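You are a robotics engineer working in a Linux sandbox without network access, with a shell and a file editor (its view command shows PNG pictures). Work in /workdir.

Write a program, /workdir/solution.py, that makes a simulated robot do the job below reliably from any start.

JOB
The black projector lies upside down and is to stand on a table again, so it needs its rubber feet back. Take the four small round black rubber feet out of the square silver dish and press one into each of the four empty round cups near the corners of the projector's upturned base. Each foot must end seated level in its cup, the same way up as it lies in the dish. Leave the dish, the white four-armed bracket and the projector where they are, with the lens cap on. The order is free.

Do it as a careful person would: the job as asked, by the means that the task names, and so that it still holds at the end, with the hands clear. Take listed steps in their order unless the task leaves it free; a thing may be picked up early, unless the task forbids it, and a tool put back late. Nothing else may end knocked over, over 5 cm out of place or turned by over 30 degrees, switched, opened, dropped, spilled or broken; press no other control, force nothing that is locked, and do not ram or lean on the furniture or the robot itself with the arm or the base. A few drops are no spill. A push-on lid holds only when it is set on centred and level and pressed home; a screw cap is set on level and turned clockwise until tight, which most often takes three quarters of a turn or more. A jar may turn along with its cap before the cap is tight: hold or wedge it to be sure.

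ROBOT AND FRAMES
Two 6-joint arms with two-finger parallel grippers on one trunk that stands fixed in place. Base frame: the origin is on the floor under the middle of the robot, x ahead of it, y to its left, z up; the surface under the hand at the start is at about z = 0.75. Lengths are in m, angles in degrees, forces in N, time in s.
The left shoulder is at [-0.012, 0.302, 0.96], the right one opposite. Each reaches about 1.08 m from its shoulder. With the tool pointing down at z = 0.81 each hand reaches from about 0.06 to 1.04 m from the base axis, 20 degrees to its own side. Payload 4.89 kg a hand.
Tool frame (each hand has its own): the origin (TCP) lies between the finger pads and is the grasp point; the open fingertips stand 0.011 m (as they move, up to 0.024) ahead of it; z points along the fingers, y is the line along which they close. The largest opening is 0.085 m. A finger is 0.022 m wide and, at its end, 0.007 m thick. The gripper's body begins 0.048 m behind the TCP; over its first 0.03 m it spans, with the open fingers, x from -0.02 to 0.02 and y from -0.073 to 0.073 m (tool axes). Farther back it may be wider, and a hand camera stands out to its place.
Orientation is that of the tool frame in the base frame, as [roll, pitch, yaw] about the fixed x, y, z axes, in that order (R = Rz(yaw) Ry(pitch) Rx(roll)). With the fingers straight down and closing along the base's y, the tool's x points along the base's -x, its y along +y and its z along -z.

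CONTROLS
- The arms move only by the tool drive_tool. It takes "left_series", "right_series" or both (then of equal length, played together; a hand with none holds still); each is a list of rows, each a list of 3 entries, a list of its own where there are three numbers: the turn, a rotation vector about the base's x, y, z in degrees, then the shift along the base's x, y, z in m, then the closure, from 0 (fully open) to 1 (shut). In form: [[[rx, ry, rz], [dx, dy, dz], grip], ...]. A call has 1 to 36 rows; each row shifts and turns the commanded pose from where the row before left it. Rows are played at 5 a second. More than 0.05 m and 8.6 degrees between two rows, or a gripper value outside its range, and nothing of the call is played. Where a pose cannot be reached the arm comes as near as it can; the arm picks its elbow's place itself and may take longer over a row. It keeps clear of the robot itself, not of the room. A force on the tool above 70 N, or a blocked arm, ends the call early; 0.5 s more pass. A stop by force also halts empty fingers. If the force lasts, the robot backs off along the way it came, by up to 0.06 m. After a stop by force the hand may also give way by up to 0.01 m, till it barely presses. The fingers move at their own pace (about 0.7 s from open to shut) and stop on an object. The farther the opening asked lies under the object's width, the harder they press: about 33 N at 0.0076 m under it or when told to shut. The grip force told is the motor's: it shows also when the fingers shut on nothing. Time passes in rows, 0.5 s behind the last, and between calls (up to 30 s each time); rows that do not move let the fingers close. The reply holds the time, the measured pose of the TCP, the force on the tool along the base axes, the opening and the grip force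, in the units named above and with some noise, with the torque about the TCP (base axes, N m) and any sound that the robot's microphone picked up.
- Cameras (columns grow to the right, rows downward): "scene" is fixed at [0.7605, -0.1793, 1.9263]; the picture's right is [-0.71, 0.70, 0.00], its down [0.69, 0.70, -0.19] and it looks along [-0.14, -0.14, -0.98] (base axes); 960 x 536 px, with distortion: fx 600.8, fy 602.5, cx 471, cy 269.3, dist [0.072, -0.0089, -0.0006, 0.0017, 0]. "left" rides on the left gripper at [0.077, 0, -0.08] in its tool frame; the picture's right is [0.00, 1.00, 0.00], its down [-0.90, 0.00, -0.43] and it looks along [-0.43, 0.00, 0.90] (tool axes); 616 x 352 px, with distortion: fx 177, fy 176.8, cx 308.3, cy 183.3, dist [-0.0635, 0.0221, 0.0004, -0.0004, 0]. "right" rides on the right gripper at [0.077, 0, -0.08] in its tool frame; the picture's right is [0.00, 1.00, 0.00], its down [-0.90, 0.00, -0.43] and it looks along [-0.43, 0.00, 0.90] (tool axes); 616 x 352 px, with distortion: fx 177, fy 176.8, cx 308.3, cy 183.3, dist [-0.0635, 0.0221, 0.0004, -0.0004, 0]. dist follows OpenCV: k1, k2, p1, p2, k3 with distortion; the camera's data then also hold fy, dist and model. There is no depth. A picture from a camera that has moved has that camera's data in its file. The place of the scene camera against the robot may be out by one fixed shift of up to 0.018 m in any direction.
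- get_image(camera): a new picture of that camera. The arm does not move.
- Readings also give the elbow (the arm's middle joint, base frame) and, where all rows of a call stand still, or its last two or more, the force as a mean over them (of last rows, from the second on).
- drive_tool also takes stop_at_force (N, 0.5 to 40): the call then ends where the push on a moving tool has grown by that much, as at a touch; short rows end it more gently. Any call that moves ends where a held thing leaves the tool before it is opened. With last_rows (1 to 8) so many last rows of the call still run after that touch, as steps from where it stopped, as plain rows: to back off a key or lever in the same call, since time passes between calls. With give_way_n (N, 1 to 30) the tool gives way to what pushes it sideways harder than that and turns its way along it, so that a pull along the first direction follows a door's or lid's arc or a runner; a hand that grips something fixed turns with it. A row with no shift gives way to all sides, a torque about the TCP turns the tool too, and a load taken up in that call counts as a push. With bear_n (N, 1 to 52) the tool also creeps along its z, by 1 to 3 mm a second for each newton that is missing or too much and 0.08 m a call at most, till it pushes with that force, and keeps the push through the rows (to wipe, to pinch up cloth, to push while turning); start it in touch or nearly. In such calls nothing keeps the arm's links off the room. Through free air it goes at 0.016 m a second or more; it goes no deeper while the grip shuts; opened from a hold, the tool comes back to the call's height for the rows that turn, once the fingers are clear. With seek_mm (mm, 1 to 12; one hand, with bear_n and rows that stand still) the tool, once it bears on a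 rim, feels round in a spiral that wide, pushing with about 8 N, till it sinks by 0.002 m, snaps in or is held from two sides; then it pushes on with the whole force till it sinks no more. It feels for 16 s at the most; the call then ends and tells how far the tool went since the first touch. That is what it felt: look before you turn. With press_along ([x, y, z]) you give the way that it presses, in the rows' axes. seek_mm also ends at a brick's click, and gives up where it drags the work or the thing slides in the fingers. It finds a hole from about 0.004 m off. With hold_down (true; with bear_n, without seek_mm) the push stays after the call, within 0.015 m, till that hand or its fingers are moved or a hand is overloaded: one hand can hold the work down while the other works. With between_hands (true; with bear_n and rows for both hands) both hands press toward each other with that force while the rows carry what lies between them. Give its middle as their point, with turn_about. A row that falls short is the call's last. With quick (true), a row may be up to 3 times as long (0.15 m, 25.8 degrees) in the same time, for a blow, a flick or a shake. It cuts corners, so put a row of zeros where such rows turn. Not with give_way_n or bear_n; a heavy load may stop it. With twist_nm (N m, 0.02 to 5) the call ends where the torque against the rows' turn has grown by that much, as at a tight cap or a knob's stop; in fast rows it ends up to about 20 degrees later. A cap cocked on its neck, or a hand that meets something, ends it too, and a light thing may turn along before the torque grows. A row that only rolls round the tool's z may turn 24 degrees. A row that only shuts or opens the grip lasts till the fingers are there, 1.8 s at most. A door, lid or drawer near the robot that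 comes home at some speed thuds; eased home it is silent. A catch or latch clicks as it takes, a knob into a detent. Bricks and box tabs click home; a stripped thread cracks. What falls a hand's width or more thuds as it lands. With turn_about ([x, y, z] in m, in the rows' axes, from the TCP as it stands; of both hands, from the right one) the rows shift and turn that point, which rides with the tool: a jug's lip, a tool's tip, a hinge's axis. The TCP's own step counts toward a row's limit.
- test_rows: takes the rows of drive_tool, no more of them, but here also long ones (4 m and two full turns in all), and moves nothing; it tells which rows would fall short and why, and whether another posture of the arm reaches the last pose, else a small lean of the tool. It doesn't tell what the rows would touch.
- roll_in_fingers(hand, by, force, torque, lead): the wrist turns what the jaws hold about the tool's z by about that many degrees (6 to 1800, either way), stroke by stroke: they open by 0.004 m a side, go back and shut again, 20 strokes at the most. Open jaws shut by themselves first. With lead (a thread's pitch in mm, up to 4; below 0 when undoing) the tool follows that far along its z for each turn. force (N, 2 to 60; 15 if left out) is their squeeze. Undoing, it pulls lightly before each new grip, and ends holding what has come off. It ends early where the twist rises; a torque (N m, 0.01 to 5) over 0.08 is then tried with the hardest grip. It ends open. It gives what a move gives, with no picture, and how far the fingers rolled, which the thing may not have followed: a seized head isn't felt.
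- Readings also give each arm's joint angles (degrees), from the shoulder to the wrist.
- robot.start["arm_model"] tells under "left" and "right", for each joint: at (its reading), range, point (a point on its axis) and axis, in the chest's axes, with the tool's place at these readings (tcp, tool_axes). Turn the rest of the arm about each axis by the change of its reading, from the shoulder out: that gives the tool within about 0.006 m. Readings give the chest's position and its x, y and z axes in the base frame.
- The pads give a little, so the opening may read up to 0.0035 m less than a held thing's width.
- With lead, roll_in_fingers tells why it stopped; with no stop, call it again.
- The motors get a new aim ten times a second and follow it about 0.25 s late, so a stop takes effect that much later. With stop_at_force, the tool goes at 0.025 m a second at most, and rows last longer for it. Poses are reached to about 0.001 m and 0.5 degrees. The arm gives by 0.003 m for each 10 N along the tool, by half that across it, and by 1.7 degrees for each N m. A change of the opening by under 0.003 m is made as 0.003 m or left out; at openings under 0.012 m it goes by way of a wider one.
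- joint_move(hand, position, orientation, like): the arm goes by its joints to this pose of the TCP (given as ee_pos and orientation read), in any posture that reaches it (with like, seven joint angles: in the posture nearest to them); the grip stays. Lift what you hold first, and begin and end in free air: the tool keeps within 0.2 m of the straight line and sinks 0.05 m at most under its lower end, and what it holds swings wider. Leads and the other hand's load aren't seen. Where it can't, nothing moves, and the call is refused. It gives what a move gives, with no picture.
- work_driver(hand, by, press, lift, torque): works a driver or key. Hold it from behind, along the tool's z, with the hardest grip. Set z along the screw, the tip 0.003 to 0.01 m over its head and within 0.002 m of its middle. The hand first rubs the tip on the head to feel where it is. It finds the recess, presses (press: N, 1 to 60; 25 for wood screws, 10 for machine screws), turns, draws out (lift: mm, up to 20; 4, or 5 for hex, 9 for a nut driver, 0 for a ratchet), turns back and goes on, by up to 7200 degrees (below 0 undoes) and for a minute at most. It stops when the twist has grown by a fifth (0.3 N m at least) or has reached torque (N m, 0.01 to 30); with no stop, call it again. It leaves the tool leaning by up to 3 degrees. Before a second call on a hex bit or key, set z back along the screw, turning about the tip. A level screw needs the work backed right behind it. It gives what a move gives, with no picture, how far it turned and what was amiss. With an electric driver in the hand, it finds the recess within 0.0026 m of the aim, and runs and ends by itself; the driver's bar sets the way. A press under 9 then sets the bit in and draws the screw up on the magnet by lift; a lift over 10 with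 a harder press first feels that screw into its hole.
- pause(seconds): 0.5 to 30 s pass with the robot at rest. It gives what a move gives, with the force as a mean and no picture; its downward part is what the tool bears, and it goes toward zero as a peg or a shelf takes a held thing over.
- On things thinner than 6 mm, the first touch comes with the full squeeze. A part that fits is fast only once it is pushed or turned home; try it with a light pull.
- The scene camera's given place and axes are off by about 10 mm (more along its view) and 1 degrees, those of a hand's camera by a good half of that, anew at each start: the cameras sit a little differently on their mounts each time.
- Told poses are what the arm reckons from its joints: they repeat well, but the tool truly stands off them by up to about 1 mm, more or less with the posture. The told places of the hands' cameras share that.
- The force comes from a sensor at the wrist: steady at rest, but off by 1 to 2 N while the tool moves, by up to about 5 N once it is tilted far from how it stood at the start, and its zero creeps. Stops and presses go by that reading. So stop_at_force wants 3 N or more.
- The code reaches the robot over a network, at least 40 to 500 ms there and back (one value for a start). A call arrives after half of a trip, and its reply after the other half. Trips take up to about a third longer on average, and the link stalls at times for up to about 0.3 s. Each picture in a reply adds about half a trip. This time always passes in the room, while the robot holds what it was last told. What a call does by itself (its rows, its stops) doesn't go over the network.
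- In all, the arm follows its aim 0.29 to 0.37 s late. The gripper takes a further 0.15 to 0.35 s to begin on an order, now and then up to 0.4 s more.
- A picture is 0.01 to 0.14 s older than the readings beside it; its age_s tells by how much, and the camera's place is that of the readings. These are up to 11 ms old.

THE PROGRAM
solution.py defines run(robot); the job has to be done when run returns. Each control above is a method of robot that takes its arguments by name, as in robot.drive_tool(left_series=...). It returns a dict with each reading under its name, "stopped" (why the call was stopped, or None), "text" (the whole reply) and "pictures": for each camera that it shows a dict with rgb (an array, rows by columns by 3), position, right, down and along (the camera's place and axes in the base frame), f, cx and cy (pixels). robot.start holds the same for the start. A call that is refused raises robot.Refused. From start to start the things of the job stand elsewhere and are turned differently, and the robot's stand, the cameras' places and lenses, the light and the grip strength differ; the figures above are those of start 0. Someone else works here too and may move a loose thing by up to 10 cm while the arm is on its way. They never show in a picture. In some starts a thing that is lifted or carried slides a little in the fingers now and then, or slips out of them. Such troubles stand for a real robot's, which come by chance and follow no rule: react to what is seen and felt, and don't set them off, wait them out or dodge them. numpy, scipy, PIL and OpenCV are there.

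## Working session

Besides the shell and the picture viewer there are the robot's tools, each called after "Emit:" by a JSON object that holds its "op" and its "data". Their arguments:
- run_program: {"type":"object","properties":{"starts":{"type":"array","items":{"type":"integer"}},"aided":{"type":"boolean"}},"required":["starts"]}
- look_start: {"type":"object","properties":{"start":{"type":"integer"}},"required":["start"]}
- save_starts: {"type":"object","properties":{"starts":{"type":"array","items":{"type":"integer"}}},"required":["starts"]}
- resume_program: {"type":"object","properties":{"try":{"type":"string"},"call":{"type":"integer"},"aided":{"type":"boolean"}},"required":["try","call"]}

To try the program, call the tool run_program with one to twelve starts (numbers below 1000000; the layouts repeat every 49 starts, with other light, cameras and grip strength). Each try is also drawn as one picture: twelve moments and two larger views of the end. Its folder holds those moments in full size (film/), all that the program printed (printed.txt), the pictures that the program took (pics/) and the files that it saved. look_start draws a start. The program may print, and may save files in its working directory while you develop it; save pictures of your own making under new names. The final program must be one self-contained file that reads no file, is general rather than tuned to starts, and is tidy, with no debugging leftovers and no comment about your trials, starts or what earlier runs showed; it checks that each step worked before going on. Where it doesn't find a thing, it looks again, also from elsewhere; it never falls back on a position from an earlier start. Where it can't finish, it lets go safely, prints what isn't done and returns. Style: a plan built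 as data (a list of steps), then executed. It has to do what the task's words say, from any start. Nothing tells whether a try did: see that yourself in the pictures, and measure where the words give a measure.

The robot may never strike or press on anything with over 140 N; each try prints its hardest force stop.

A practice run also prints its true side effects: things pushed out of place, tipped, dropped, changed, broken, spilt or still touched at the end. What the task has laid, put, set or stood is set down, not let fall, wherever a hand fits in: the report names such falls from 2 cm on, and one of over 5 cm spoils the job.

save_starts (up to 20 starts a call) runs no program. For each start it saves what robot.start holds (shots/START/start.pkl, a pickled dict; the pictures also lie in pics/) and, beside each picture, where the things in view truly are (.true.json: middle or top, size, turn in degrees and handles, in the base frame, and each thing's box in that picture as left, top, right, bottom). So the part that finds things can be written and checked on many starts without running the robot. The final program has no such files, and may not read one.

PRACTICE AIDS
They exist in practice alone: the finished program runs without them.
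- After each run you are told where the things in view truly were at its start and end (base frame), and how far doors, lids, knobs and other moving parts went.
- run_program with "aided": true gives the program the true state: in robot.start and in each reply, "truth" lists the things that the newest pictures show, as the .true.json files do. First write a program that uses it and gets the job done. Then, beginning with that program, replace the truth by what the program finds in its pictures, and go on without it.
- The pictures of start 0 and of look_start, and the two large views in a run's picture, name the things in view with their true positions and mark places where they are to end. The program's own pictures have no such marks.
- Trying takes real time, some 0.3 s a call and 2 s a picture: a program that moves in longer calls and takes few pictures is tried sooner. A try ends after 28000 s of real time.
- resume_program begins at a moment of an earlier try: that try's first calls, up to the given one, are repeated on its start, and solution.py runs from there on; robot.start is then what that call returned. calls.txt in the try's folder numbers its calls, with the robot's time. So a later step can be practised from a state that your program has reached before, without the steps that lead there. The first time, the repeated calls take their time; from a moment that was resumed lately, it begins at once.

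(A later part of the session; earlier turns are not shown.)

```bash
cd /workdir; sed -n 346,700p dev/p3_job.py; cat dev/hook.py
```

```text
            pose = point, arm.heading_at(point, swing), arm.tilt
            if arm.clearance(*pose, self.projector) < 0.018 or arm.strain(*pose) > 0.8:
                break
            reached = point
        return reached

    def bring(self, end, heading):
        """Carries a foot to a point, as low over the table and the projector as they allow."""
        arm = self.arm
        arm.rise(CARRY_OVER_TABLE, pace=CARRY_PACE)
        if end[2] > HOUSING or not self.is_near_and_clear(end, heading, arm.tilt):
            first, last = arm.swing_at(arm.point, arm.heading), arm.swing_at(end, heading)
            ways = [self.projector.point(local, CARRY_OVER_BASE)
                    for local in itertools.product(np.linspace(-0.105, 0.105, 9), np.linspace(-0.045, 0.09, 6))]
            via = min(ways + [at_height(end, CARRY_OVER_BASE)], key=lambda p: self.hazard(arm.point, p) + self.hazard(p, end))
            climb, descent = self.low_stretch(arm.point, via, first), self.low_stretch(end, via, last)
            for swing, points in ((first, [climb]), (first, [at_height(climb, CARRY_OVER_BASE + 0.003), via]),
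                                  (last, [via]), (last, [at_height(descent, CARRY_OVER_BASE + 0.003), descent])):
                poses = [(point, arm.heading_at(point, swing), arm.tilt) for point in points]
                poses = [pose for pose in poses if arm.strain(*pose) < 1.2]
                is_wide_turn = abs(arm.swing_at(arm.point, arm.heading) - swing) > 25
                if poses and (is_wide_turn or np.linalg.norm(poses[-1][0] - arm.point) > 0.001):
                    arm.follow(poses, CLIMB_PACE if abs(points[-1][2] - arm.point[2]) > 0.05 else CARRY_PACE, rest=0)
                dbg_drop(self, points, climb, via)  #dbg
        arm.move(end, heading, pace=CARRY_PACE)

    def let_go(self):
        """Sets the held foot on what is below it. Gives the point at which the fingers opened."""
        arm = self.arm
        point = arm.touch(0.022)
        arm.move(grip=OPEN, rest=2)
        arm.shift(up=0.014, pace=0.005, rest=0)
        return point

    def put_in_dish(self):
        """Gives where the foot then lies."""
        arm, middle = self.arm, self.dish.point((0, 0), CARRY_OVER_TABLE)
        heading = arm.heading_at(middle, arm.swing_at(arm.point, arm.heading))
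        if arm.clearance(at_height(middle, DISH_FLOOR), heading, arm.tilt, self.projector) < 0.015 or arm.strain(middle, heading, arm.tilt) > 1:
            heading = self.way_to_foot(arm, at_height(middle, DISH_FLOOR), arm.tilt)[1]
        self.bring(middle, heading)
        offset = about_z(heading) @ arm.load
        return self.let_go() + offset

    def lies_flat(self, foot):
        """Touches a foot from above. One that stands on its edge is tipped over, away from any wall."""
        arm, floor = self.arm, at_height(foot.centre, foot.centre[2] - FOOT_HEIGHT / 2)
        _, heading, tilt = min(self.way_to_foot(arm, floor, tilt) + (tilt,) for tilt in (LEAN, *STEEP_TILTS))
        arm.move(grip=SHUT, rest=0)
        self.approach(floor + 0.018 * UP, heading, tilt)
        height = arm.touch(0.022)[2] - floor[2]
        dbg('  lies', mm(height), tilt, theld(arm, True), foot.axis)  #dbg
        if abs(height - FOOT_HEIGHT) > 0.0025:
            self.duds += [(foot.centre, heading)] * (1 if height > FOOT_HEIGHT else 3)
        if height > 1.5 * FOOT_HEIGHT:
            way = min((foot.axis, -foot.axis), key=lambda axis: self.relief(floor + 0.015 * axis))
            arm.move(arm.point + 0.009 * way, pace=0.003, yields=True)
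        arm.shift(up=0.014, pace=0.007, rest=0)
        return abs(height - FOOT_HEIGHT) <= 0.0025

    def turn_over(self, foot):
        """Turns a foot in the dish over in two goes: onto its edge, then onto its other face."""
        arm, foot = self.arm, at_height(foot, DISH_FLOOR + FOOT_HEIGHT / 2)
        cost, heading = self.way_to_foot(arm, at_height(foot, DISH_FLOOR), *TURNING_TILTS)
        dbg('turn over', round(cost, 2), arm.swing_at(foot, heading))  #dbg
        if cost > 1.5:
            raise Trouble("there is no room to turn the foot over")
        for _ in range(2):
            self.pinch(foot, heading, TURNING_TILTS[0])
            arm.move(self.dish.point((0, 0), CARRY_OVER_TABLE + 0.002) - 0.004 * about_z(heading)[:, 0], tilt=TURNING_TILTS[1], pace=0.03)
            foot = at_height(self.let_go(), foot[2]) + 0.003 * about_z(heading)[:, 0]
            dbg('  turned', theld(arm, True))  #dbg
        arm.move(tilt=LEAN, rest=0)

    def take_stray(self, tilt):
        """Takes up a stray foot if it is fit to be carried as it lies. Else it is brought nearer to that."""
        arm, foot = self.arm, self.search()
        self.mishaps.append(foot.centre)
        if foot.axis is not None and not self.lies_flat(foot):
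            return False
        centre = foot.centre
        if foot.upright or apart(centre, self.dish.xy) > 0.012:
            floor = at_height(centre, centre[2] - FOOT_HEIGHT / 2)
            ways = [self.way_to_foot(arm, floor, lean) + (lean,) for lean in (tilt, *STEEP_TILTS)]
            _, heading, lean = min(ways, key=lambda way: way[0] + 0.3 * (way[2] != tilt))
            self.pinch(centre, heading, lean)
            if foot.upright and lean == tilt:
                return True
            centre = self.put_in_dish()
            self.mishaps.append(centre)
        if not foot.upright:
            self.turn_over(centre)
        return False

    def sight_cup(self, guess):
        """The cup's centre from its brass insert or, where its floor glares, from that. Else None."""
        view = self.arm.look()
        for radius in (BRASS_RADIUS, CUP_RADIUS):
            centre, size, share = fit_circle(view, guess, radius, BRASS, span=0.0025)
            dbg('  cup', tcup(centre), 'vs guess', mm(centre - guess)[:2], mm(size), round(share, 2))  #dbg
            right_size = min(abs(size - BRASS_RADIUS), abs(size - CUP_RADIUS)) < 0.0005
            if share > 0.8 and right_size and apart(centre, guess) < 0.005:
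                return centre
        return None

    def feel_ledge(self, cup):
        """A free spot of the base beside a cup, at the height at which the arm feels it."""
        arm = self.arm
        for spot in self.ledges(cup):
            arm.rise(CARRY_OVER_BASE)
            arm.move(at_height(spot, CARRY_OVER_BASE), rest=0)
            arm.move(spot + 0.008 * UP)
            ledge = arm.touch(0.013)
            if abs(ledge[2] - BASE) < 0.0022:
                return ledge
        raise Trouble("the projector's base is not at its height")

    def as_felt(self, height):
        """A height at the cup as the arm reckons it."""
        return height + self.target.ledge[2] - BASE

    def feel_foot(self, ahead):
        """Touches what stands in the cup. Gives how much higher it is than a seated foot."""
        arm, target = self.arm, self.target
        arm.rise(PROJECTOR_TOP + 0.006)
        arm.settle(at_height(target.centre, PROJECTOR_TOP + 0.006) + ahead * about_z(target.heading)[:, 0], 0.0006)
        return arm.touch(0.013)[2] - self.as_felt(PROJECTOR_TOP)

    def press_home(self, ahead):
        """Presses on the foot and feels across its near and far part. Gives where it still stands proud, or None."""
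        if self.feel_foot(ahead) < -0.0012:
            raise Trouble("no foot is in the cup")
        self.arm.bear_down(PRESS_FORCE)
        heights = {part: self.feel_foot(part) for part in (-0.0025, 0.0025)}
        dbg('  heights', mm(list(heights.values())), tall(self.arm) and tseat(self.target.centre))  #dbg
        return max(heights, key=heights.get) if max(heights.values()) > 0.0007 else None

    # The steps

    def prepare(self, _):
        """Finds the things and shares the cups out among the arms."""
        view = self.first_scene = self.scene()
        self.projector = next(self.guesses(see_projector, see_projector(view, (0.65, 0.0), 0.47)), None)
        self.dish = next(self.guesses(see_dish, see_dish(view, (0.65, 0.0), 0.47)), None)
        if self.projector is None or self.dish is None:
            raise Trouble("the dish or the projector is not in sight")
        self.share_out()
        for arm in self.arms[::-1]:
            if arm in self.shares.values() and not arm.calibrated:
                self.calibrate(arm)

    def measure(self, cup):
        """Finds the cup's centre by sight and the height of the base beside it by touch."""
        self.use(self.shares[cup])
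        arm = self.arm
        if not arm.calibrated:
            self.calibrate(arm)
        arm.move(grip=SHUT)
        self.find_projector()
        guess = self.projector.point(CUPS[cup], CUP_FLOOR)
        cost, heading, tilt = self.way_to_cup(arm, cup)
        if cost > 1.3:
            self.share_out()
            if self.shares[cup] is not arm:
                raise Trouble("the cup is out of this arm's reach")
        arm.travel(at_height(guess, CLEAR_HEIGHT) - 0.04 * about_z(heading)[:, 0], heading, tilt)
        sights = []
        for offset in CUP_VIEWS[::-1]:
            arm.move(guess + about_z(heading) @ offset)
            sights.append(self.sight_cup(guess))
        sights = [centre for centre in sights if centre is not None]
        self.target = Target(np.median(sights or [guess], 0), heading, tilt, self.feel_ledge(cup), bool(sights))
        dbg('  level', mm(self.target.ledge[2] - BASE), 'local', mm(self.projector.local(self.target.centre) - CUPS[cup]))  #dbg

    def fetch(self, _):
        """Takes a foot out of the dish or, once that is empty, one that has strayed."""
        arm, tilt = self.arm, self.target.tilt
        if not self.target.empty:
            return
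        arm.rise(grip=OPEN)
        self.find_dish()
        dbg_fetch(self)  #dbg
        for _ in range(5):
            foot = self.foot_in_dish(tilt)
            if foot is not None:
                self.pinch(foot, self.way_to_foot(arm, at_height(foot, DISH_FLOOR), tilt)[1], tilt)
            if foot is not None or self.take_stray(tilt):
                return
        raise Trouble("no foot could be got dark side up")

    def carry(self, _):
        """Brings the foot to just before its cup and checks that the cup is still there."""
        target = self.target
        if not target.empty:
            return
        points = [target.centre + about_z(target.heading) @ offset for offset in CUP_VIEWS]
        self.bring(points[0], target.heading)
        for point in points:
            self.arm.move(point, pace=CARRY_PACE)
            centre = self.sight_cup(target.centre)
            dbg('  held', theld(self.arm), self.arm.reading('gripper_force'))  #dbg
            if centre is not None and apart(centre, target.centre) < 0.001:
                return
        raise Trouble("the cup is not where it was")

    def regrip(self, _):
        """Sets the foot down beside its cup and takes it again higher up, so that it can reach into the cup."""
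        arm, target = self.arm, self.target
        if not target.empty:
            return
        arm.move(at_height(target.ledge, CARRY_OVER_BASE), pace=CARRY_PACE, rest=0)
        arm.move(target.ledge + 0.006 * UP, pace=CARRY_PACE, rest=0)
        guess = at_height(self.let_go(), BASE + FOOT_HEIGHT)
        arm.shift(ahead=-0.036)
        view = arm.look()
        points, scores = roundness(view, guess, 0.005, 0.00025)
        foot = points[np.unravel_index(scores.argmax(), scores.shape)]
        dbg('  ledge', round(scores.max(), 2), tfoot(foot), 'guess', tfoot(guess), 'bright', round(view.brightness(foot)), round(arm.pale))  #dbg
        if view.brightness(foot) > arm.pale:
            raise Trouble("the foot has turned over")
        foot = at_height(foot if scores.max() > 0.4 else guess, BASE + FOOT_HEIGHT / 2)
        self.pinch(foot, target.heading, target.tilt, floor=target.ledge[2] + 0.0011)

    def insert(self, _):
        """Feels for the mouth of the cup with the foot, and lets it go only once it has sunk in."""
        arm, target = self.arm, self.target
        if not target.empty:
            return
        axes, rim = about_z(target.heading), self.as_felt(CUP_RIM)
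        aim = at_height(target.centre, rim + 0.005) - axes[:, 0] * (arm.load[0] + 0.0003)
        aim = aim + dbg_miss(self)  #dbg
        arm.move(aim + 0.003 * UP, pace=0.015, rest=0)
        for ahead, aside in PROBES:
            arm.settle(aim + axes @ [ahead / 1000, aside / 1000, 0])
            height = arm.touch(0.009)[2]
            dbg('  try', ahead, aside, 'over rim', mm(height - rim), theld(arm, True))  #dbg
            if dbg_forced(): height = 0  #dbg
            if height < rim + 0.0006:
                arm.move(grip=AJAR, rest=2)
                arm.shift(up=0.01, pace=0.005, rest=0)
                return
            arm.shift(up=0.004, rest=0)
        raise Trouble("the foot does not go into the cup")

    def press(self, cup):
        """Presses the foot home and checks that it is there, dark side up and level."""
        arm, target = self.arm, self.target
        top = at_height(target.centre, PROJECTOR_TOP)
        arm.rise(CARRY_OVER_BASE)
        arm.move(top + about_z(target.heading) @ (-0.027, 0, 0.008))
        upright = arm.look().brightness(top) < arm.pale
        dbg('  released', tseat(top), upright)  #dbg
        arm.move(top + 0.008 * UP, grip=SHUT)
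        proud = 0.0
        for _ in range(2 if upright else 0):
            proud = self.press_home(proud)
            arm.rise(CARRY_OVER_BASE)
            if proud is None:
                self.seated.add(cup)
                return
        self.pinch(top, target.heading, target.tilt, floor=self.as_felt(CUP_RIM))
        raise Trouble("the foot did not sit right in its cup")

    def recover(self):
        """Gets the hand clear after a failed step. A foot that it still holds goes back into the dish."""
        arm = self.arm
        for _ in range(3):
            self.mishaps.append(arm.point)
            try:
                if arm.way_back is not None:
                    arm.move(*arm.way_back)
                if arm.load is not None:
                    self.find_projector()
                    self.find_dish()
                    self.put_in_dish()
                if arm.grip == PINCH:
                    arm.move(grip=OPEN, rest=2)
                arm.rise()
                return
            except Trouble as trouble:
                print(f"While getting clear: {trouble}.")

    def finish(self):
        """Sets down what a hand may still hold and takes both hands away."""
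        for arm in self.arms:
            try:
                if arm.load is not None:
                    arm.touch(arm.point[2] - TABLE + 0.003)
                    arm.move(grip=OPEN, rest=2)
                arm.park()
            except Trouble as trouble:
                print(f"While taking the hands away: {trouble}.")


def steps_for(cup):
    return [Step(action, cup) for action in (Job.measure, Job.fetch, Job.carry, Job.regrip, Job.insert, Job.press)]


def execute(job, plan):
    """Works through the steps. When one fails, all steps for its cup go to the end of the plan again."""
    whole, plan, failures = plan, list(plan), collections.Counter()
    while plan:
        step = plan.pop(0)
        dbg('==', step.action.__name__, step.cup, job.arm.reply['clock'])  #dbg
        try:
            step.action(job, step.cup)
        except Trouble as trouble:
            print(f"{step.action.__name__} ({step.cup or 'all cups'}): {trouble}.")
            dbg('TROUBLE', step.action.__name__, trouble, 'at', job.arm.measured(), tall(job.arm))  #dbg
            job.recover()
            failures[step.cup] += 1
            plan = [other for other in plan if other.cup != step.cup]
            if failures[step.cup] < TRIES:
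                plan += [other for other in whole if other.cup == step.cup]


def run(robot):
    job = Job(robot)
    execute(job, [Step(Job.prepare, None)])
    order = sorted(job.shares, key=lambda cup: job.shares[cup] is not job.arm)
    execute(job, [step for cup in order for step in steps_for(cup)])
    job.finish()
    job.scene(); dbg('END', tall())  #dbg
    missing = [cup for cup in CUPS if cup not in job.seated]
    print(f"Not done: no foot is seated in these cups: {', '.join(missing)}." if missing else "All four feet are seated.")


# ---- development only
import pickle, sys
np.set_printoptions(precision=4, suppress=True, linewidth=200)
LOG, TRUE = [], {'now': [], 'all': {}}
def dbg(*a): LOG.append(('say', ' '.join(map(str, a))))
def mm(v): return (np.asarray(v) * 1000).round(1)
def _named(n): return [t for t in TRUE['now'] if n in t['name']]
def _near(n, p, key='centre'):
    T = _named(n)
    return min(T, key=lambda t: np.linalg.norm(np.array(t[key]) - p)) if T else None
def tdish(d):
    t = TRUE['all'].get('screw dish')
    return None if not t or d is None else (mm(d.xy - t['centre'][:2]).tolist(), d.yaw)
def tproj(d):
    t = TRUE['all'].get('projector')
    return d and (t and (mm(d.xy - t['centre'][:2]).tolist(), round((d.yaw - t['yaw'] + 180) % 360 - 180, 1)) or 'found')
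def tfoot(p):
    t = _near('rubber foot', p); return t and mm(p - t['centre']).tolist()
def tcup(p):
    t = _near('foot cup', p, 'top'); return t and mm(p - t['top'])[:2].tolist()
def theld(arm, fresh=False):
    if fresh and TRUE['all']: arm.look()
    t = _near('rubber foot', arm.measured())
    return t and (mm(about_z(arm.heading).T @ (t['centre'] - arm.measured())).tolist(), t['tilt'])
def tseat(p):
    t, c = _near('rubber foot', p), _near('foot cup', p, 'top')
    return t and c and (mm(np.array(t['centre']) - c['top']).tolist(), t['tilt'])
def tall(arm=None):
    if arm and TRUE['all']: arm.look()
    return [(t['centre'], t['tilt']) for t in _named('rubber foot')]
EV = {'n': 0}
def _event():
    t = TRUE['all'].get('projector')
    if not t: return None
    EV.setdefault('plan', TESTS.get(min(KEYS, key=lambda k: apart(KEYS[k], t['centre']) + abs((KEYS[k][2] - t['yaw'] + 180) % 360 - 180) / 1000), {}))
    return EV['plan'].get(EV['n'])
def _done(): dbg('TEST', EV['plan'].pop(EV['n']))
def dbg_fetch(job):
    EV['n'] += 1
    if _event() == 'flip':
        _done(); job.turn_over(job.foot_in_dish(LEAN))
def dbg_miss(job):
    if isinstance(_event(), tuple):
        d = about_z(job.arm.heading) @ [_event()[0] / 1000, _event()[1] / 1000, 0]; _done(); return d
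    return 0
def dbg_drop(job, points, climb, via):
    e, arm = _event(), job.arm
    if not isinstance(e, str) or points[0] is not climb or arm.point[2] > 0.8: return
    top = at_height(climb, CARRY_OVER_BASE); h = lambda p: arm.heading_at(p, arm.swing_at(arm.point, arm.heading))
    if e in ('high', 'edge', 'via'): arm.move(top)
    if e == 'mid': arm.move(at_height(climb, 0.82))
    if e == 'edge':
        for p in np.linspace(top, via, 60):
            if beside_projector(job.projector.local(p)) == 0: break
        arm.move(p, h(p))
    if e == 'via': arm.move(via, h(via))
    _done()
    job.robot.drive_tool(**{arm.side + '_series': [[[0, 0, 0], [0, 0, 0], g] for g in (OPEN, OPEN, OPEN, PINCH, PINCH)]})
    arm.move()
class Spy:
    def __init__(s, r): s._r = r; s.last = r.start; s._note(r.start)
    def __getattr__(s, k): return getattr(s._r, k)
    def _note(s, L):
        if 'truth' in L:
            TRUE['now'] = L['truth']; TRUE['all'].update({t['name']: t for t in L['truth']})
    def drive_tool(s, **k):
        s.last = s._r.drive_tool(**k)
        heard = [x for x in s.last if 'sound' in x or 'heard' in x or 'microphone' in x]
        if heard: dbg('SOUND', [(x, s.last[x]) for x in heard], s.last['clock'])
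        return s.last
    def get_image(s, camera):
        L = s._r.get_image(camera=camera); s._note(L)
        f = sys._getframe(1); names = []
        while f and len(names) < 4: names.append(f.f_code.co_name); f = f.f_back
        arm = sys._getframe(1).f_locals.get('self')
        if 'theld' not in names:
            LOG.append(('pic', dict(where=names, cam=camera, pic=L['pictures'][camera], truth=L.get('truth'), mount=getattr(arm, 'mount', np.zeros(6)),
                                    point=arm.measured() if hasattr(arm, 'measured') else None, heading=getattr(arm, 'heading', None), tilt=getattr(arm, 'tilt', None), grip=getattr(arm, 'grip', None), clock=s.last.get('clock'))))
        return L
_run = run
def run(robot):
    try: _run(Spy(robot))
    finally:
        pickle.dump(LOG, open('log.pkl', 'wb')); open('dbg.txt', 'w').write('\n'.join(e for k, e in LOG if k == 'say') + '\n')
def dbg_forced(): return any(k == 'say' and e.startswith('TEST (') and e.endswith('1)') and e.count(',') == 2 for k, e in LOG[-3:])
```

Emit:
{"op": "run_program", "data": {"starts": [1,2,3,4,13,14], "aided": true}}

```text
start 1: the program ran to its end; ended at 4645 s after 3306 calls; force stops 0; side effects: foot was dropped, not set down; picture: runs/023_start1/film.png
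truly, at the start (base frame, m): rubber foot middle [0.598, -0.068, 0.756], turned -90.0 degrees; lens side rear foot cup top [0.747, 0.387, 0.865], turned -3.0 degrees; rubber foot middle [0.562, -0.068, 0.756], turned -90.0 degrees; lens side front foot cup top [0.738, 0.228, 0.865], turned -3.0 degrees; rubber foot middle [0.598, -0.032, 0.756], turned -90.0 degrees; vent side rear foot cup top [0.518, 0.399, 0.865], turned -3.0 degrees; rubber foot middle [0.562, -0.032, 0.756], turned -90.0 degrees; vent side front foot cup top [0.51, 0.24, 0.865], turned -3.0 degrees; screw dish middle [0.58, -0.05, 0.756], turned -90.0 degrees; projector middle [0.627, 0.297, 0.81], turned -3.0 degrees; lens cap middle [0.701, 0.137, 0.822], turned -3.0 degrees; ceiling bracket middle [1.206, -0.29, 0.775], turned -90.0 degrees; dust filter middle [0.487, 0.334, 0.817], turned -3.0 degrees; tilt foot middle [0.638, 0.2, 0.857], turned -3.0 degrees; focus ring middle [0.701, 0.147, 0.822], turned to 20.0 degrees (shut 0.0, open 120.0)
truly, at the end (base frame, m): lens side rear foot cup top [0.747, 0.387, 0.865], turned -4.0 degrees; rubber foot middle [0.736, 0.23, 0.868], turned 179.0 degrees; lens side front foot cup top [0.736, 0.229, 0.865], turned -4.0 degrees; rubber foot middle [0.519, 0.403, 0.868], turned 51.0 degrees; vent side rear foot cup top [0.519, 0.403, 0.865], turned -4.0 degrees; rubber foot middle [0.508, 0.244, 0.868], turned -74.0 degrees; vent side front foot cup top [0.508, 0.244, 0.865], turned -4.0 degrees; screw dish middle [0.582, -0.052, 0.756], turned -90.0 degrees; projector middle [0.627, 0.299, 0.81], turned -4.0 degrees; lens cap middle [0.698, 0.139, 0.822], turned -4.0 degrees; ceiling bracket middle [1.206, -0.29, 0.775], turned -90.0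 degrees; dust filter middle [0.487, 0.338, 0.817], turned -4.0 degrees
truly, parts that move: focus ring turns from 0 (shut) to 120 (open) degrees: 20 at the start, 20 to 20 on the way, 20 at the end; console power button slides from 0 (shut) to 2 (open) mm: -0 at the start, -0 to -0 on the way, -0 at the end; projector source button slides from 0 (shut) to 2 (open) mm: -0 at the start, -0 to -0 on the way, -0 at the end; projector power button slides from 0 (shut) to 2 (open) mm: -0 at the start, -0 to -0 on the way, -0 at the end
carry (lens side rear): left arm: the foot slipped out of the fingers.
carry (lens side front): left arm: the foot slipped out of the fingers.
carry (vent side rear): left arm: the foot slipped out of the fingers.
insert (vent side front): left arm: the foot slipped out of the fingers.
fetch (lens side rear): the fingers missed the foot.
fetch (lens side rear): the fingers met something beside the foot.
fetch (lens side rear): nothing was under the fingers.
fetch (lens side rear): the fingers met something beside the foot.
fetch (lens side rear): the fingers missed the foot.
fetch (lens side rear): left arm: it fell short of its aim.
fetch (lens side rear): the fingers met something beside the foot.
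fetch (lens side rear): the fingers met something beside the foot.
fetch (lens side rear): the fingers met something beside the foot.
Not done: no foot is seated in these cups: lens side rear.

start 2: the program crashed; ended at 1914 s after 1030 calls; force stops 0; side effects: foot was dropped, not set down; foot was dropped, not set down; picture: runs/023_start2/film.png
truly, at the start (base frame, m): lens side rear foot cup top [0.999, -0.106, 0.865], turned -80.0 degrees; lens side front foot cup top [0.843, -0.134, 0.865], turned -80.0 degrees; vent side rear foot cup top [0.96, 0.119, 0.865], turned -80.0 degrees; vent side front foot cup top [0.804, 0.092, 0.865], turned -80.0 degrees; screw dish middle [0.53, -0.05, 0.756], turned -90.0 degrees; projector middle [0.885, -0.01, 0.81], turned -80.0 degrees; lens cap middle [0.746, -0.117, 0.822], turned -80.0 degrees; ceiling bracket middle [1.156, -0.29, 0.775], turned -90.0 degrees; focus ring middle [0.755, -0.116, 0.822], turned to 20.0 degrees (shut 0.0, open 120.0); tilt foot middle [0.793, -0.042, 0.857], turned -80.0 degrees; cross-head screwdriver middle [0.925, -0.436, 0.761], turned 85.0 degrees
truly, at the end (base frame, m): rubber foot middle [0.666, -0.016, 0.753], turned -80.0 degrees; lens side rear foot cup top [0.999, -0.107, 0.865], turned -80.0 degrees; lens side front foot cup top [0.843, -0.134, 0.865], turned -80.0 degrees; rubber foot middle [0.468, 0.241, 0.753], turned 138.0 degrees; vent side rear foot cup top [0.96, 0.119, 0.865], turned -80.0 degrees; vent side front foot cup top [0.804, 0.092, 0.865], turned -80.0 degrees; screw dish middle [0.931, 0.048, 0.865], turned -37.0 degrees; projector middle [0.885, -0.01, 0.81], turned -80.0 degrees; lens cap middle [0.746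, -0.117, 0.823], turned -80.0 degrees; ceiling bracket middle [1.156, -0.29, 0.775], turned -90.0 degrees; tilt foot middle [0.793, -0.042, 0.857], turned -80.0 degrees; dust filter middle [0.89, 0.135, 0.817], turned -80.0 degrees; focus ring middle [0.755, -0.116, 0.823], turned to 20.0 degrees (shut 0.0, open 120.0); precision screwdriver middle [1.007, -0.274, 0.757], turned 39.0 degrees; inner pliers handle middle [0.985, -0.302, 0.756], turned to -0.0 degrees (shut 0.0, open 172.0); second bracket arm middle [1.14, -0.207, 0.767], slid to 0.0 (shut -0.048, open 0.022)
truly, parts that move: focus ring turns from 0 (shut) to 120 (open) degrees: 20 at the start, 20 to 20 on the way, 20 at the end; console power button slides from 0 (shut) to 2 (open) mm: -0 at the start, -0 to -0 on the way, -0 at the end; inner pliers handle turns from 0 (shut) to 172 (open) degrees: -0 at the start, -0 to -0 on the way, -0 at the end; first bracket arm slides from -46 (shut) to 24 (open) mm: -0 at the start, -0 to -0 on the way, -0 at the end; outer pliers handle turns from 0 (shut) to 172 (open) degrees: -0 at the start, -0 to -0 on the way, -0 at the end; second bracket arm slides from -48 (shut) to 22 (open) mm: 0 at the start, 0 to 0 on the way, 0 at the end; first arm pivot turns from -60 (shut) to 40 (open) degrees: -0 at the start, -0 to -0 on the way, -0 at the end; bracket yoke turns from 0 (shut) to 360 (open) degrees: 0 at the start, 0 to 0 on the way, 0 at the end
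(vent side rear): the projector's base is not at its height.
fetch (vent side front): the dish is not in sight.
fetch (lens side rear): the dish is not where it was.
fetch (lens side front): the dish is not where it was.
measure (vent side rear): the projector's base is not at its height.
fetch (vent side front): the dish is not in sight.
fetch (lens side rear): the dish is not where it was.
fetch (lens side front): the dish is not where it was.
measure (vent side rear): the projector's base is not at its height.
fetch (vent side front): the dish is not in sight.
press (lens side rear): no foot is in the cup.
fetch (lens side front): the dish is not where it was.
measure (vent side rear): the projector's base is not at its height.
fetch (vent side front): the dish is not in sight.
fetch (lens side rear): the dish is not where it was.
press (lens side front): no foot is in the cup.
measure (vent side rear): the projector's base is not at its height.
fetch (vent side front): the dish is not in sight.
fetch (lens side rear): right arm: it fell short of its aim.
Traceback (most recent call last):
  File "solution.py", line 1361, in run
    try: _run(Spy(robot))
         ~~~~^^^^^^^^^^^^
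  File "solution.py", line 1270, in run
    execute(job, [step for cup in order for step in steps_for(cup)])
    ~~~~~~~^^^^^^^^^^^^^^^^^^^^^^^^^^^^^^^^^^^^^^^^^^^^^^^^^^^^^^^^^
  File "solution.py", line 1255, in execute
    step.action(job, step.cup)
    ~~~~~~~~~~~^^^^^^^^^^^^^^^
  File "solution.py", line 1136, in fetch
    if foot is not None or self.take_stray(tilt):
                           ~~~~~~~~~~~~~~~^^^^^^
  File "solution.py", line 1026, in take_stray
    arm, foot = self.arm, self.search()
                          ~~~~~~~~~~~^^
  File "solution.py", line 904, in search
    for candidate in self.inspect(spot, half)[:2] if self.is_free_ground(spot) else ():
                                                     ~~~~~~~~~~~~~~~~~~~^^^^^^
  File "solution.py", line 869, in is_free_ground
    return beside_projector(self.projector.local(spot)) < 0.005 or min(apart(spot, point) for point in lane) < 0.14
                                                                   ~~~^^^^^^^^^^^^^^^^^^^^^^^^^^^^^^^^^^^^^^
ValueError: min() iterable argument is empty

start 3: the program ran to its end; ended at 7555 s after 4164 calls; force stops 0; side effects: foot was dropped, not set down; foot was dropped, not set down; picture: runs/023_start3/film.png
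truly, at the start (base frame, m): rubber foot middle [0.598, -0.018, 0.756], turned -90.0 degrees; lens side rear foot cup top [0.934, -0.148, 0.865], turned -81.0 degrees; rubber foot middle [0.562, -0.018, 0.756], turned -90.0 degrees; lens side front foot cup top [0.777, -0.173, 0.865], turned -81.0 degrees; rubber foot middle [0.598, 0.018, 0.756], turned -90.0 degrees; vent side rear foot cup top [0.899, 0.078, 0.865], turned -81.0 degrees; rubber foot middle [0.562, 0.018, 0.756], turned -90.0 degrees; vent side front foot cup top [0.742, 0.054, 0.865], turned -81.0 degrees; screw dish middle [0.58, 0.0, 0.756], turned -90.0 degrees; projector middle [0.821, -0.05, 0.81], turned -81.0 degrees; lens cap middle [0.68, -0.154, 0.822], turned -81.0 degrees; ceiling bracket middle [1.206, -0.24, 0.775], turned -90.0 degrees; focus ring middle [0.69, -0.153, 0.822], turned to 20.0 degrees (shut 0.0, open 120.0); tilt foot middle [0.729, -0.08, 0.857], turned -81.0 degrees
truly, at the end (base frame, m): rubber foot middle [0.604, -0.029, 0.756], turned 122.0 degrees; lens side rear foot cup top [0.934, -0.148, 0.865], turned -81.0 degrees; rubber foot middle [0.777, -0.173, 0.868], turned 106.0 degrees; lens side front foot cup top [0.777, -0.173, 0.865], turned -81.0 degrees; rubber foot middle [0.619, 0.017, 0.757], turned -92.0 degrees; vent side rear foot cup top [0.899, 0.078, 0.865], turned -81.0 degrees; rubber foot middle [0.743, 0.053, 0.868], turned -85.0 degrees; vent side front foot cup top [0.742, 0.054, 0.865], turned -81.0 degrees; screw dish middle [0.584, 0.004, 0.756], turned -89.0 degrees; projector middle [0.822, -0.05, 0.81], turned -81.0 degrees; lens cap middle [0.68, -0.154, 0.822], turned -81.0 degrees; ceiling bracket middle [1.206, -0.24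, 0.775], turned -90.0 degrees
truly, parts that move: focus ring turns from 0 (shut) to 120 (open) degrees: 20 at the start, 20 to 20 on the way, 20 at the end; inner pliers handle turns from 0 (shut) to 172 (open) degrees: -0 at the start, -0 to -0 on the way, -0 at the end; outer pliers handle turns from 0 (shut) to 172 (open) degrees: -0 at the start, -0 to -0 on the way, -0 at the end; pliers jaw turns from 0 (shut) to 25 (open) degrees: 0 at the start, 0 to 0 on the way, 0 at the end; console power button slides from 0 (shut) to 2 (open) mm: -0 at the start, -0 to -0 on the way, -0 at the end
carry (lens side rear): right arm: the foot slipped out of the fingers.
carry (lens side front): right arm: the foot slipped out of the fingers.
carry (vent side rear): right arm: the foot slipped out of the fingers.
fetch (lens side rear): the fingers missed the foot.
fetch (vent side rear): the fingers met something beside the foot.
fetch (lens side rear): the fingers met something beside the foot.
fetch (vent side rear): the fingers missed the foot.
fetch (lens side rear): nothing was under the fingers.
fetch (vent side rear): the fingers met something beside the foot.
fetch (lens side rear): the fingers met something beside the foot.
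fetch (vent side rear): the fingers met something beside the foot.
fetch (lens side rear): the fingers met something beside the foot.
fetch (vent side rear): the fingers missed the foot.
fetch (lens side rear): the fingers met something beside the foot.
fetch (vent side rear): nothing was under the fingers.
fetch (lens side rear): the fingers met something beside the foot.
fetch (vent side rear): right arm: it fell short of its aim.
fetch (lens side rear): the fingers met something beside the foot.
fetch (vent side rear): the fingers met something beside the foot.
fetch (lens side rear): the fingers met something beside the foot.
fetch (vent side rear): the fingers missed the foot.
Not done: no foot is seated in these cups: lens side rear, vent side rear.

start 4: the program ran to its end; ended at 2245 s after 1355 calls; force stops 0; side effects: foot was dropped, not set down; picture: runs/023_start4/film.png
truly, at the start (base frame, m): lens side rear foot cup top [0.529, -0.453, 0.865], turned -164.0 degrees; lens side front foot cup top [0.486, -0.301, 0.865], turned -164.0 degrees; vent side rear foot cup top [0.749, -0.391, 0.865], turned -164.0 degrees; vent side front foot cup top [0.706, -0.238, 0.865], turned -164.0 degrees; screw dish middle [0.53, -0.05, 0.756], turned -90.0 degrees; projector middle [0.613, -0.33, 0.81], turned -164.0 degrees; lens cap middle [0.492, -0.203, 0.822], turned -164.0 degrees; ceiling bracket middle [1.156, -0.29, 0.775], turned -90.0 degrees; tilt foot middle [0.572, -0.242, 0.857], turned -164.0 degrees; focus ring middle [0.495, -0.212, 0.822], turned to 20.0 degrees (shut 0.0, open 120.0); dust filter middle [0.758, -0.319, 0.817], turned -164.0 degrees
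truly, at the end (base frame, m): rubber foot middle [0.531, -0.339, 0.861], turned -146.0 degrees; lens side rear foot cup top [0.529, -0.453, 0.865], turned -164.0 degrees; rubber foot middle [0.705, -0.257, 0.861], turned -129.0 degrees; lens side front foot cup top [0.486, -0.301, 0.865], turned -164.0 degrees; vent side rear foot cup top [0.749, -0.391, 0.865], turned -164.0 degrees; vent side front foot cup top [0.706, -0.238, 0.865], turned -164.0 degrees; screw dish middle [0.82, -0.32, 0.756], turned -162.0 degrees; projector middle [0.613, -0.33, 0.81], turned -164.0 degrees; lens cap middle [0.492, -0.203, 0.822], turned -164.0 degrees; ceiling bracket middle [1.156, -0.29, 0.775], turned -90.0 degrees
truly, parts that move: focus ring turns from 0 (shut) to 120 (open) degrees: 20 at the start, 20 to 20 on the way, 20 at the end; inner pliers handle turns from 0 (shut) to 172 (open) degrees: -0 at the start, -0 to -0 on the way, -0 at the end; outer pliers handle turns from 0 (shut) to 172 (open) degrees: -0 at the start, -0 to -0 on the way, -0 at the end
ing clear: the dish is not in sight.
While getting clear: the dish is not in sight.
While getting clear: the dish is not in sight.
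measure (lens side front): the projector's base is not at its height.
While getting clear: the dish is not in sight.
While getting clear: right arm: it fell short of its aim.
While getting clear: the dish is not in sight.
measure (vent side rear): nothing was under the fingers.
While getting clear: the dish is not in sight.
While getting clear: the dish is not in sight.
While getting clear: the dish is not in sight.
measure (vent side front): the projector's base is not at its height.
While getting clear: right arm: the foot slipped out of the fingers.
fetch (lens side rear): the dish is not where it was.
fetch (lens side front): the dish is not where it was.
fetch (vent side rear): the dish is not where it was.
fetch (vent side front): right arm: it fell short of its aim.
fetch (lens side rear): right arm: it fell short of its aim.
fetch (lens side front): right arm: it fell short of its aim.
fetch (vent side rear): right arm: it fell short of its aim.
fetch (vent side front): right arm: it fell short of its aim.
fetch (lens side rear): right arm: it fell short of its aim.
fetch (lens side front): right arm: it fell short of its aim.
fetch (vent side rear): right arm: it fell short of its aim.
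fetch (vent side front): right arm: it fell short of its aim.
fetch (lens side rear): right arm: it fell short of its aim.
fetch (lens side front): right arm: it fell short of its aim.
fetch (vent side rear): right arm: it fell short of its aim.
fetch (vent side front): right arm: it fell short of its aim.
fetch (lens side rear): right arm: it fell short of its aim.
fetch (lens side front): right arm: it fell short of its aim.
fetch (vent side rear): right arm: it fell short of its aim.
fetch (vent side front): right arm: it fell short of its aim.
fetch (lens side rear): right arm: it fell short of its aim.
fetch (lens side front): right arm: it fell short of its aim.
fetch (vent side rear): right arm: it fell short of its aim.
fetch (vent side front): right arm: it fell short of its aim.
fetch (lens side rear): right arm: it fell short of its aim.
fetch (lens side front): right arm: it fell short of its aim.
fetch (vent side rear): right arm: it fell short of its aim.
fetch (vent side front): right arm: it fell short of its aim.
Not done: no foot is seated in these cups: lens side rear, lens side front, vent side rear, vent side front.

start 13: the program ran to its end; ended at 2989 s after 1886 calls; force stops 2, the hardest at 112 N; side effects: foot was dropped, not set down; picture: runs/023_start13/film.png
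truly, at the start (base frame, m): lens side rear foot cup top [0.97, 0.135, 0.865], turned -17.0 degrees; lens side front foot cup top [0.924, -0.017, 0.865], turned -17.0 degrees; vent side rear foot cup top [0.752, 0.202, 0.865], turned -17.0 degrees; vent side front foot cup top [0.705, 0.051, 0.865], turned -17.0 degrees; screw dish middle [0.58, -0.05, 0.756], turned -90.0 degrees; projector middle [0.833, 0.077, 0.81], turned -17.0 degrees; lens cap middle [0.865, -0.096, 0.822], turned -17.0 degrees; ceiling bracket middle [1.206, -0.29, 0.775], turned -90.0 degrees; dust filter middle [0.706, 0.147, 0.817], turned -17.0 degrees; tilt foot middle [0.82, -0.02, 0.857], turned -17.0 degrees
truly, at the end (base frame, m): lens side rear foot cup top [0.98, 0.139, 0.865], turned -17.0 degrees; lens side front foot cup top [0.934, -0.013, 0.865], turned -17.0 degrees; vent side rear foot cup top [0.76, 0.204, 0.865], turned -17.0 degrees; vent side front foot cup top [0.715, 0.052, 0.865], turned -17.0 degrees; screw dish middle [0.581, -0.05, 0.756], turned -90.0 degrees; projector middle [0.843, 0.08, 0.81], turned -17.0 degrees; lens cap middle [0.876, -0.093, 0.822], turned -17.0 degrees; ceiling bracket middle [1.206, -0.29, 0.775], turned -90.0 degrees
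truly, parts that move: focus ring turns from 0 (shut) to 120 (open) degrees: 20 at the start, 20 to 20 on the way, 20 at the end; console power button slides from 0 (shut) to 2 (open) mm: -0 at the start, -0 to -0 on the way, -0 at the end; inner pliers handle turns from 0 (shut) to 172 (open) degrees: -0 at the start, -0 to -0 on the way, -0 at the end; outer pliers handle turns from 0 (shut) to 172 (open) degrees: -0 at the start, -0 to -0 on the way, -0 at the end; second bracket arm slides from -48 (shut) to 22 (open) mm: 0 at the start, 0 to 0 on the way, 0 at the end; first bracket arm slides from -46 (shut) to 24 (open) mm: -0 at the start, -0 to -0 on the way, -0 at the end; projector power button slides from 0 (shut) to 2 (open) mm: -0 at the start, -0 to -0 on the way, -0 at the end; projector source button slides from 0 (shut) to 2 (open) mm: -0 at the start, -0 to -0 on the way, -0 at the end
carry (lens side rear): left arm: the foot slipped out of the fingers.
carry (lens side front): left arm: the foot slipped out of the fingers.
fetch (vent side front): there is no room to turn the foot over.
fetch (vent side front): left arm: stopped in row 5 (left hand): the force on the tool passed its limit at 112 N (the readings are from after the stop); the commanded pose is now the measured one.
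fetch (vent side front): left arm: stopped in row 5 (left hand): the force on the tool passed its limit at 84 N (the readings are from after the stop); the commanded pose is now the measured one.
fetch (vent side front): there is no room to turn the foot over.
fetch (vent side front): there is no room to turn the foot over.
fetch (vent side front): there is no room to turn the foot over.
fetch (vent side front): the fingers met something beside the foot.
fetch (vent side front): there is no room to turn the foot over.
fetch (vent side front): the fingers missed the foot.
fetch (vent side front): there is no room to turn the foot over.
Not done: no foot is seated in these cups: vent side front.

start 14: the program ran to its end; ended at 4784 s after 2976 calls; force stops 0; side effects: foot was dropped, not set down; picture: runs/023_start14/film.png
truly, at the start (base frame, m): lens side rear foot cup top [0.771, 0.369, 0.865], turned 3.0 degrees; lens side front foot cup top [0.779, 0.211, 0.865], turned 3.0 degrees; vent side rear foot cup top [0.542, 0.358, 0.865], turned 3.0 degrees; vent side front foot cup top [0.55, 0.2, 0.865], turned 3.0 degrees; screw dish middle [0.63, -0.05, 0.756], turned -90.0 degrees; projector middle [0.661, 0.268, 0.81], turned 3.0 degrees; lens cap middle [0.75, 0.116, 0.822], turned 3.0 degrees; ceiling bracket middle [1.256, -0.29, 0.775], turned -90.0 degrees; dust filter middle [0.518, 0.29, 0.817], turned 3.0 degrees; tilt foot middle [0.682, 0.173, 0.857], turned 3.0 degrees; focus ring middle [0.75, 0.126, 0.822], turned to 20.0 degrees (shut 0.0, open 120.0)
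truly, at the end (base frame, m): rubber foot middle [0.771, 0.37, 0.868], turned -174.0 degrees; lens side rear foot cup top [0.771, 0.369, 0.865], turned 3.0 degrees; rubber foot middle [0.662, -0.055, 0.757], turned 124.0 degrees; lens side front foot cup top [0.779, 0.211, 0.865], turned 3.0 degrees; rubber foot middle [0.543, 0.359, 0.868], turned -54.0 degrees; vent side rear foot cup top [0.542, 0.358, 0.865], turned 3.0 degrees; rubber foot middle [0.55, 0.2, 0.868], turned 48.0 degrees; vent side front foot cup top [0.55, 0.2, 0.865], turned 3.0 degrees; screw dish middle [0.628, -0.04, 0.756], turned -90.0 degrees; projector middle [0.661, 0.268, 0.81], turned 3.0 degrees; lens cap middle [0.75, 0.116, 0.822], turned 3.0 degrees; ceiling bracket middle [1.256, -0.29, 0.775], turned -90.0 degrees
truly, parts that move: focus ring turns from 0 (shut) to 120 (open) degrees: 20 at the start, 20 to 20 on the way, 20 at the end; console power button slides from 0 (shut) to 2 (open) mm: -0 at the start, -0 to -0 on the way, -0 at the end; inner pliers handle turns from 0 (shut) to 172 (open) degrees: -0 at the start, -0 to -0 on the way, -0 at the end
carry (lens side rear): left arm: the foot slipped out of the fingers.
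carry (lens side front): left arm: the foot slipped out of the fingers.
fetch (vent side front): there is no room to turn the foot over.
fetch (lens side front): left arm: stopped in row 3 (left hand): the held thing left the tool; the commanded pose is now the measured one.
fetch (lens side front): the fingers missed the foot.
fetch (lens side front): nothing was under the fingers.
fetch (lens side front): the fingers met something beside the foot.
fetch (lens side front): the fingers missed the foot.
fetch (lens side front): the fingers met something beside the foot.
fetch (lens side front): the fingers missed the foot.
fetch (lens side front): nothing was under the fingers.
fetch (lens side front): the fingers missed the foot.
Not done: no foot is seated in these cups: lens side front.
```

```bash
cd /workdir; for s in 2 4; do echo "#### $s"; grep -n -v "^  cal\|^  cup\|dish score" runs/023_start$s/dbg.txt | head -42 | cut -c1-210; done
```

```text
#### 2
1:== prepare None 0.0
3:share r 0.34 cup 12/40; r 0.11 cup 12/40; l 0.12 cup 12/40; l 0.11 cup 12/40;
4:projector ([1.0, -1.1], -0.0)
6:dish ([2.0, 0.0], 0.0) ([4.9, -0.5], -0.2)
21:calibrated left 14 0.11 [-0.7 -1.5  1.6] [-0.58  0.38  0.07] [[-0.5, 0.1, 1.2], [-0.6, -0.0, 1.0]]
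22:projector ([3.6, -2.6], -0.6)
24:dish ([4.0, 4.0], 0.0) ([2.5, -2.4], -0.8)
39:calibrated right 21 0.13 [-4.1  0.3  0.1] [-0.64  0.1  -0.31] [[-0.5, -0.4, -0.1], [-0.7, -0.4, 0.2], [-0.5, -0.7, 0.1]]
40:== measure lens side rear 77.4
41:projector ([-2.0, -1.4], -0.3)
45:  level 0.4 local [-0.4  2. ]
46:== fetch lens side rear 98.5
48:dish ([0.0, 0.0], 0.0) ([-6.4, -3.3], -0.1)
50:foot 4 [-0.8, -0.6, 0.3] 5.1 1.0
51:grip floor -1.8 up 0.7 0.0104 26.9
52:held [-0.1 -0.1  1.1] true ([-1.1, -0.2, 1.1], 0)
53:== carry lens side rear 127.0
54:TEST high
55:SOUND [('heard', 'thud')] 133.4
56:STOP None [ 0.1  1.3 -0.1] 0.006
57:TROUBLE carry right arm: the foot slipped out of the fingers at [ 0.5842 -0.057   0.8769] [([0.548, -0.068, 0.756], 0), ([0.587, -0.075, 0.752], 180), ([0.548, -0.032, 0.756], 0), ([0.512, -0.032, 0.756], 0)
58:== measure lens side front 137.3
59:projector ([-2.1, -1.4], -0.3)
63:  level 0.4 local [-0.1  2. ]
64:== fetch lens side front 156.3
66:dish ([0.0, 0.0], 0.0) ([-6.3, -2.7], -0.2)
68:foot 3 [-0.9, -0.2, 0.3] 4.8 1.0
69:grip floor -2.1 up 0.4 0.01 26.9
70:held [0.1 0.  1.7] true ([-0.6, -0.5, 1.8], 1)
71:== carry lens side front 184.7
72:TEST edge
73:SOUND [('heard', 'thud')] 194.1
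74:STOP None [-0.1 -0.5  0.2] 0.0064
75:TROUBLE carry right arm: the foot slipped out of the fingers at [ 0.7389 -0.1234  0.8772] []
76:== measure vent side rear 198.1
77:projector ([-1.7, -0.7], -0.1)
81:  level 0.4 local [-0.1  1.7]
82:== fetch vent side rear 225.2
84:dish ([-1.0, -0.0], 0.0) ([-7.9, -0.6], -0.2)
86:foot 2 None 5.0 0.94
87:grip floor -2.0 up 0.2 0.01 26.5
88:held [0.3 0.  1.8] true None
#### 4
1:== prepare None 0.0
3:share r 0.23 cup 120/40; r 0.26 cup 120/40; r 0.17 cup 45/40; r 0.17 cup 45/40;
4:projector ([-7.5, -2.0], -1.3)
6:dish ([-8.0, -2.0], 0.0) None
21:calibrated right 21 0.09 [ 2.9 -1.4 -9.4] [ 0.52  0.41 -1.02] [[0.3, -1.2, 0.1], [0.5, -1.4, 0.5], [0.7, -1.3, 0.4]]
22:== measure lens side rear 37.3
23:projector ([0.1, 0.4], -0.3)
27:  level 0.7 local [-0.2  1.6]
28:== fetch lens side rear 57.2
30:dish ([0.0, 0.0], 0.0) None
32:foot 3 [0.7, -1.1, 0.3] 5.0 1.0
33:grip floor -1.9 up 0.7 0.0099 24.9
34:held [0.6 0.  1.2] true ([1.3, 0.3, 1.2], 0)
35:== carry lens side rear 82.5
36:TEST high
37:SOUND [('heard', 'thud')] 88.6
38:STOP None [ 1.  -0.3 -0.2] 0.0061
39:TROUBLE carry right arm: the foot slipped out of the fingers at [ 0.5547 -0.0775  0.8768] [([0.512, -0.068, 0.756], 0), ([0.512, -0.032, 0.756], 0)]
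40:== measure lens side front 92.0
41:projector ([0.2, 0.5], -0.2)
45:  level 0.7 local [0.2 1.9]
46:== fetch lens side front 109.9
48:dish ([0.0, 0.0], 0.0) None
50:foot 4 [0.4, -1.0, 0.3] 4.9 0.96
51:grip floor -2.0 up 0.5 0.0099 25.2
52:held [ 0.3 -0.3  1.5] true ([0.9, -0.2, 1.3], 0)
53:== carry lens side front 137.2
54:TEST edge
55:SOUND [('heard', 'thud')] 144.4
56:STOP None [-0.6  0.1 -0.3] 0.0061
57:TROUBLE carry right arm: the foot slipped out of the fingers at [ 0.5698 -0.1981  0.8767] []
58:== measure vent side rear 148.2
59:projector ([0.4, 0.5], -0.3)
63:  level 0.9 local [0.2 0.5]
64:== fetch vent side rear 164.4
66:dish ([0.0, 0.0], 0.0) None
68:foot 3 [0.8, -1.0, -0.7] 5.0 1.0
69:TROUBLE fetch the fingers met something beside the foot at [ 0.5557 -0.0516  0.759 ] [([0.512, -0.068, 0.756], 0), ([0.555, -0.05, 0.756], 0), ([0.494, -0.043, 0.758], 149)]
70:== measure vent side front 181.3
71:projector ([0.3, 0.7], -0.3)
75:  level 0.9 local [0.8 1.1]
76:== fetch vent side front 197.9
```

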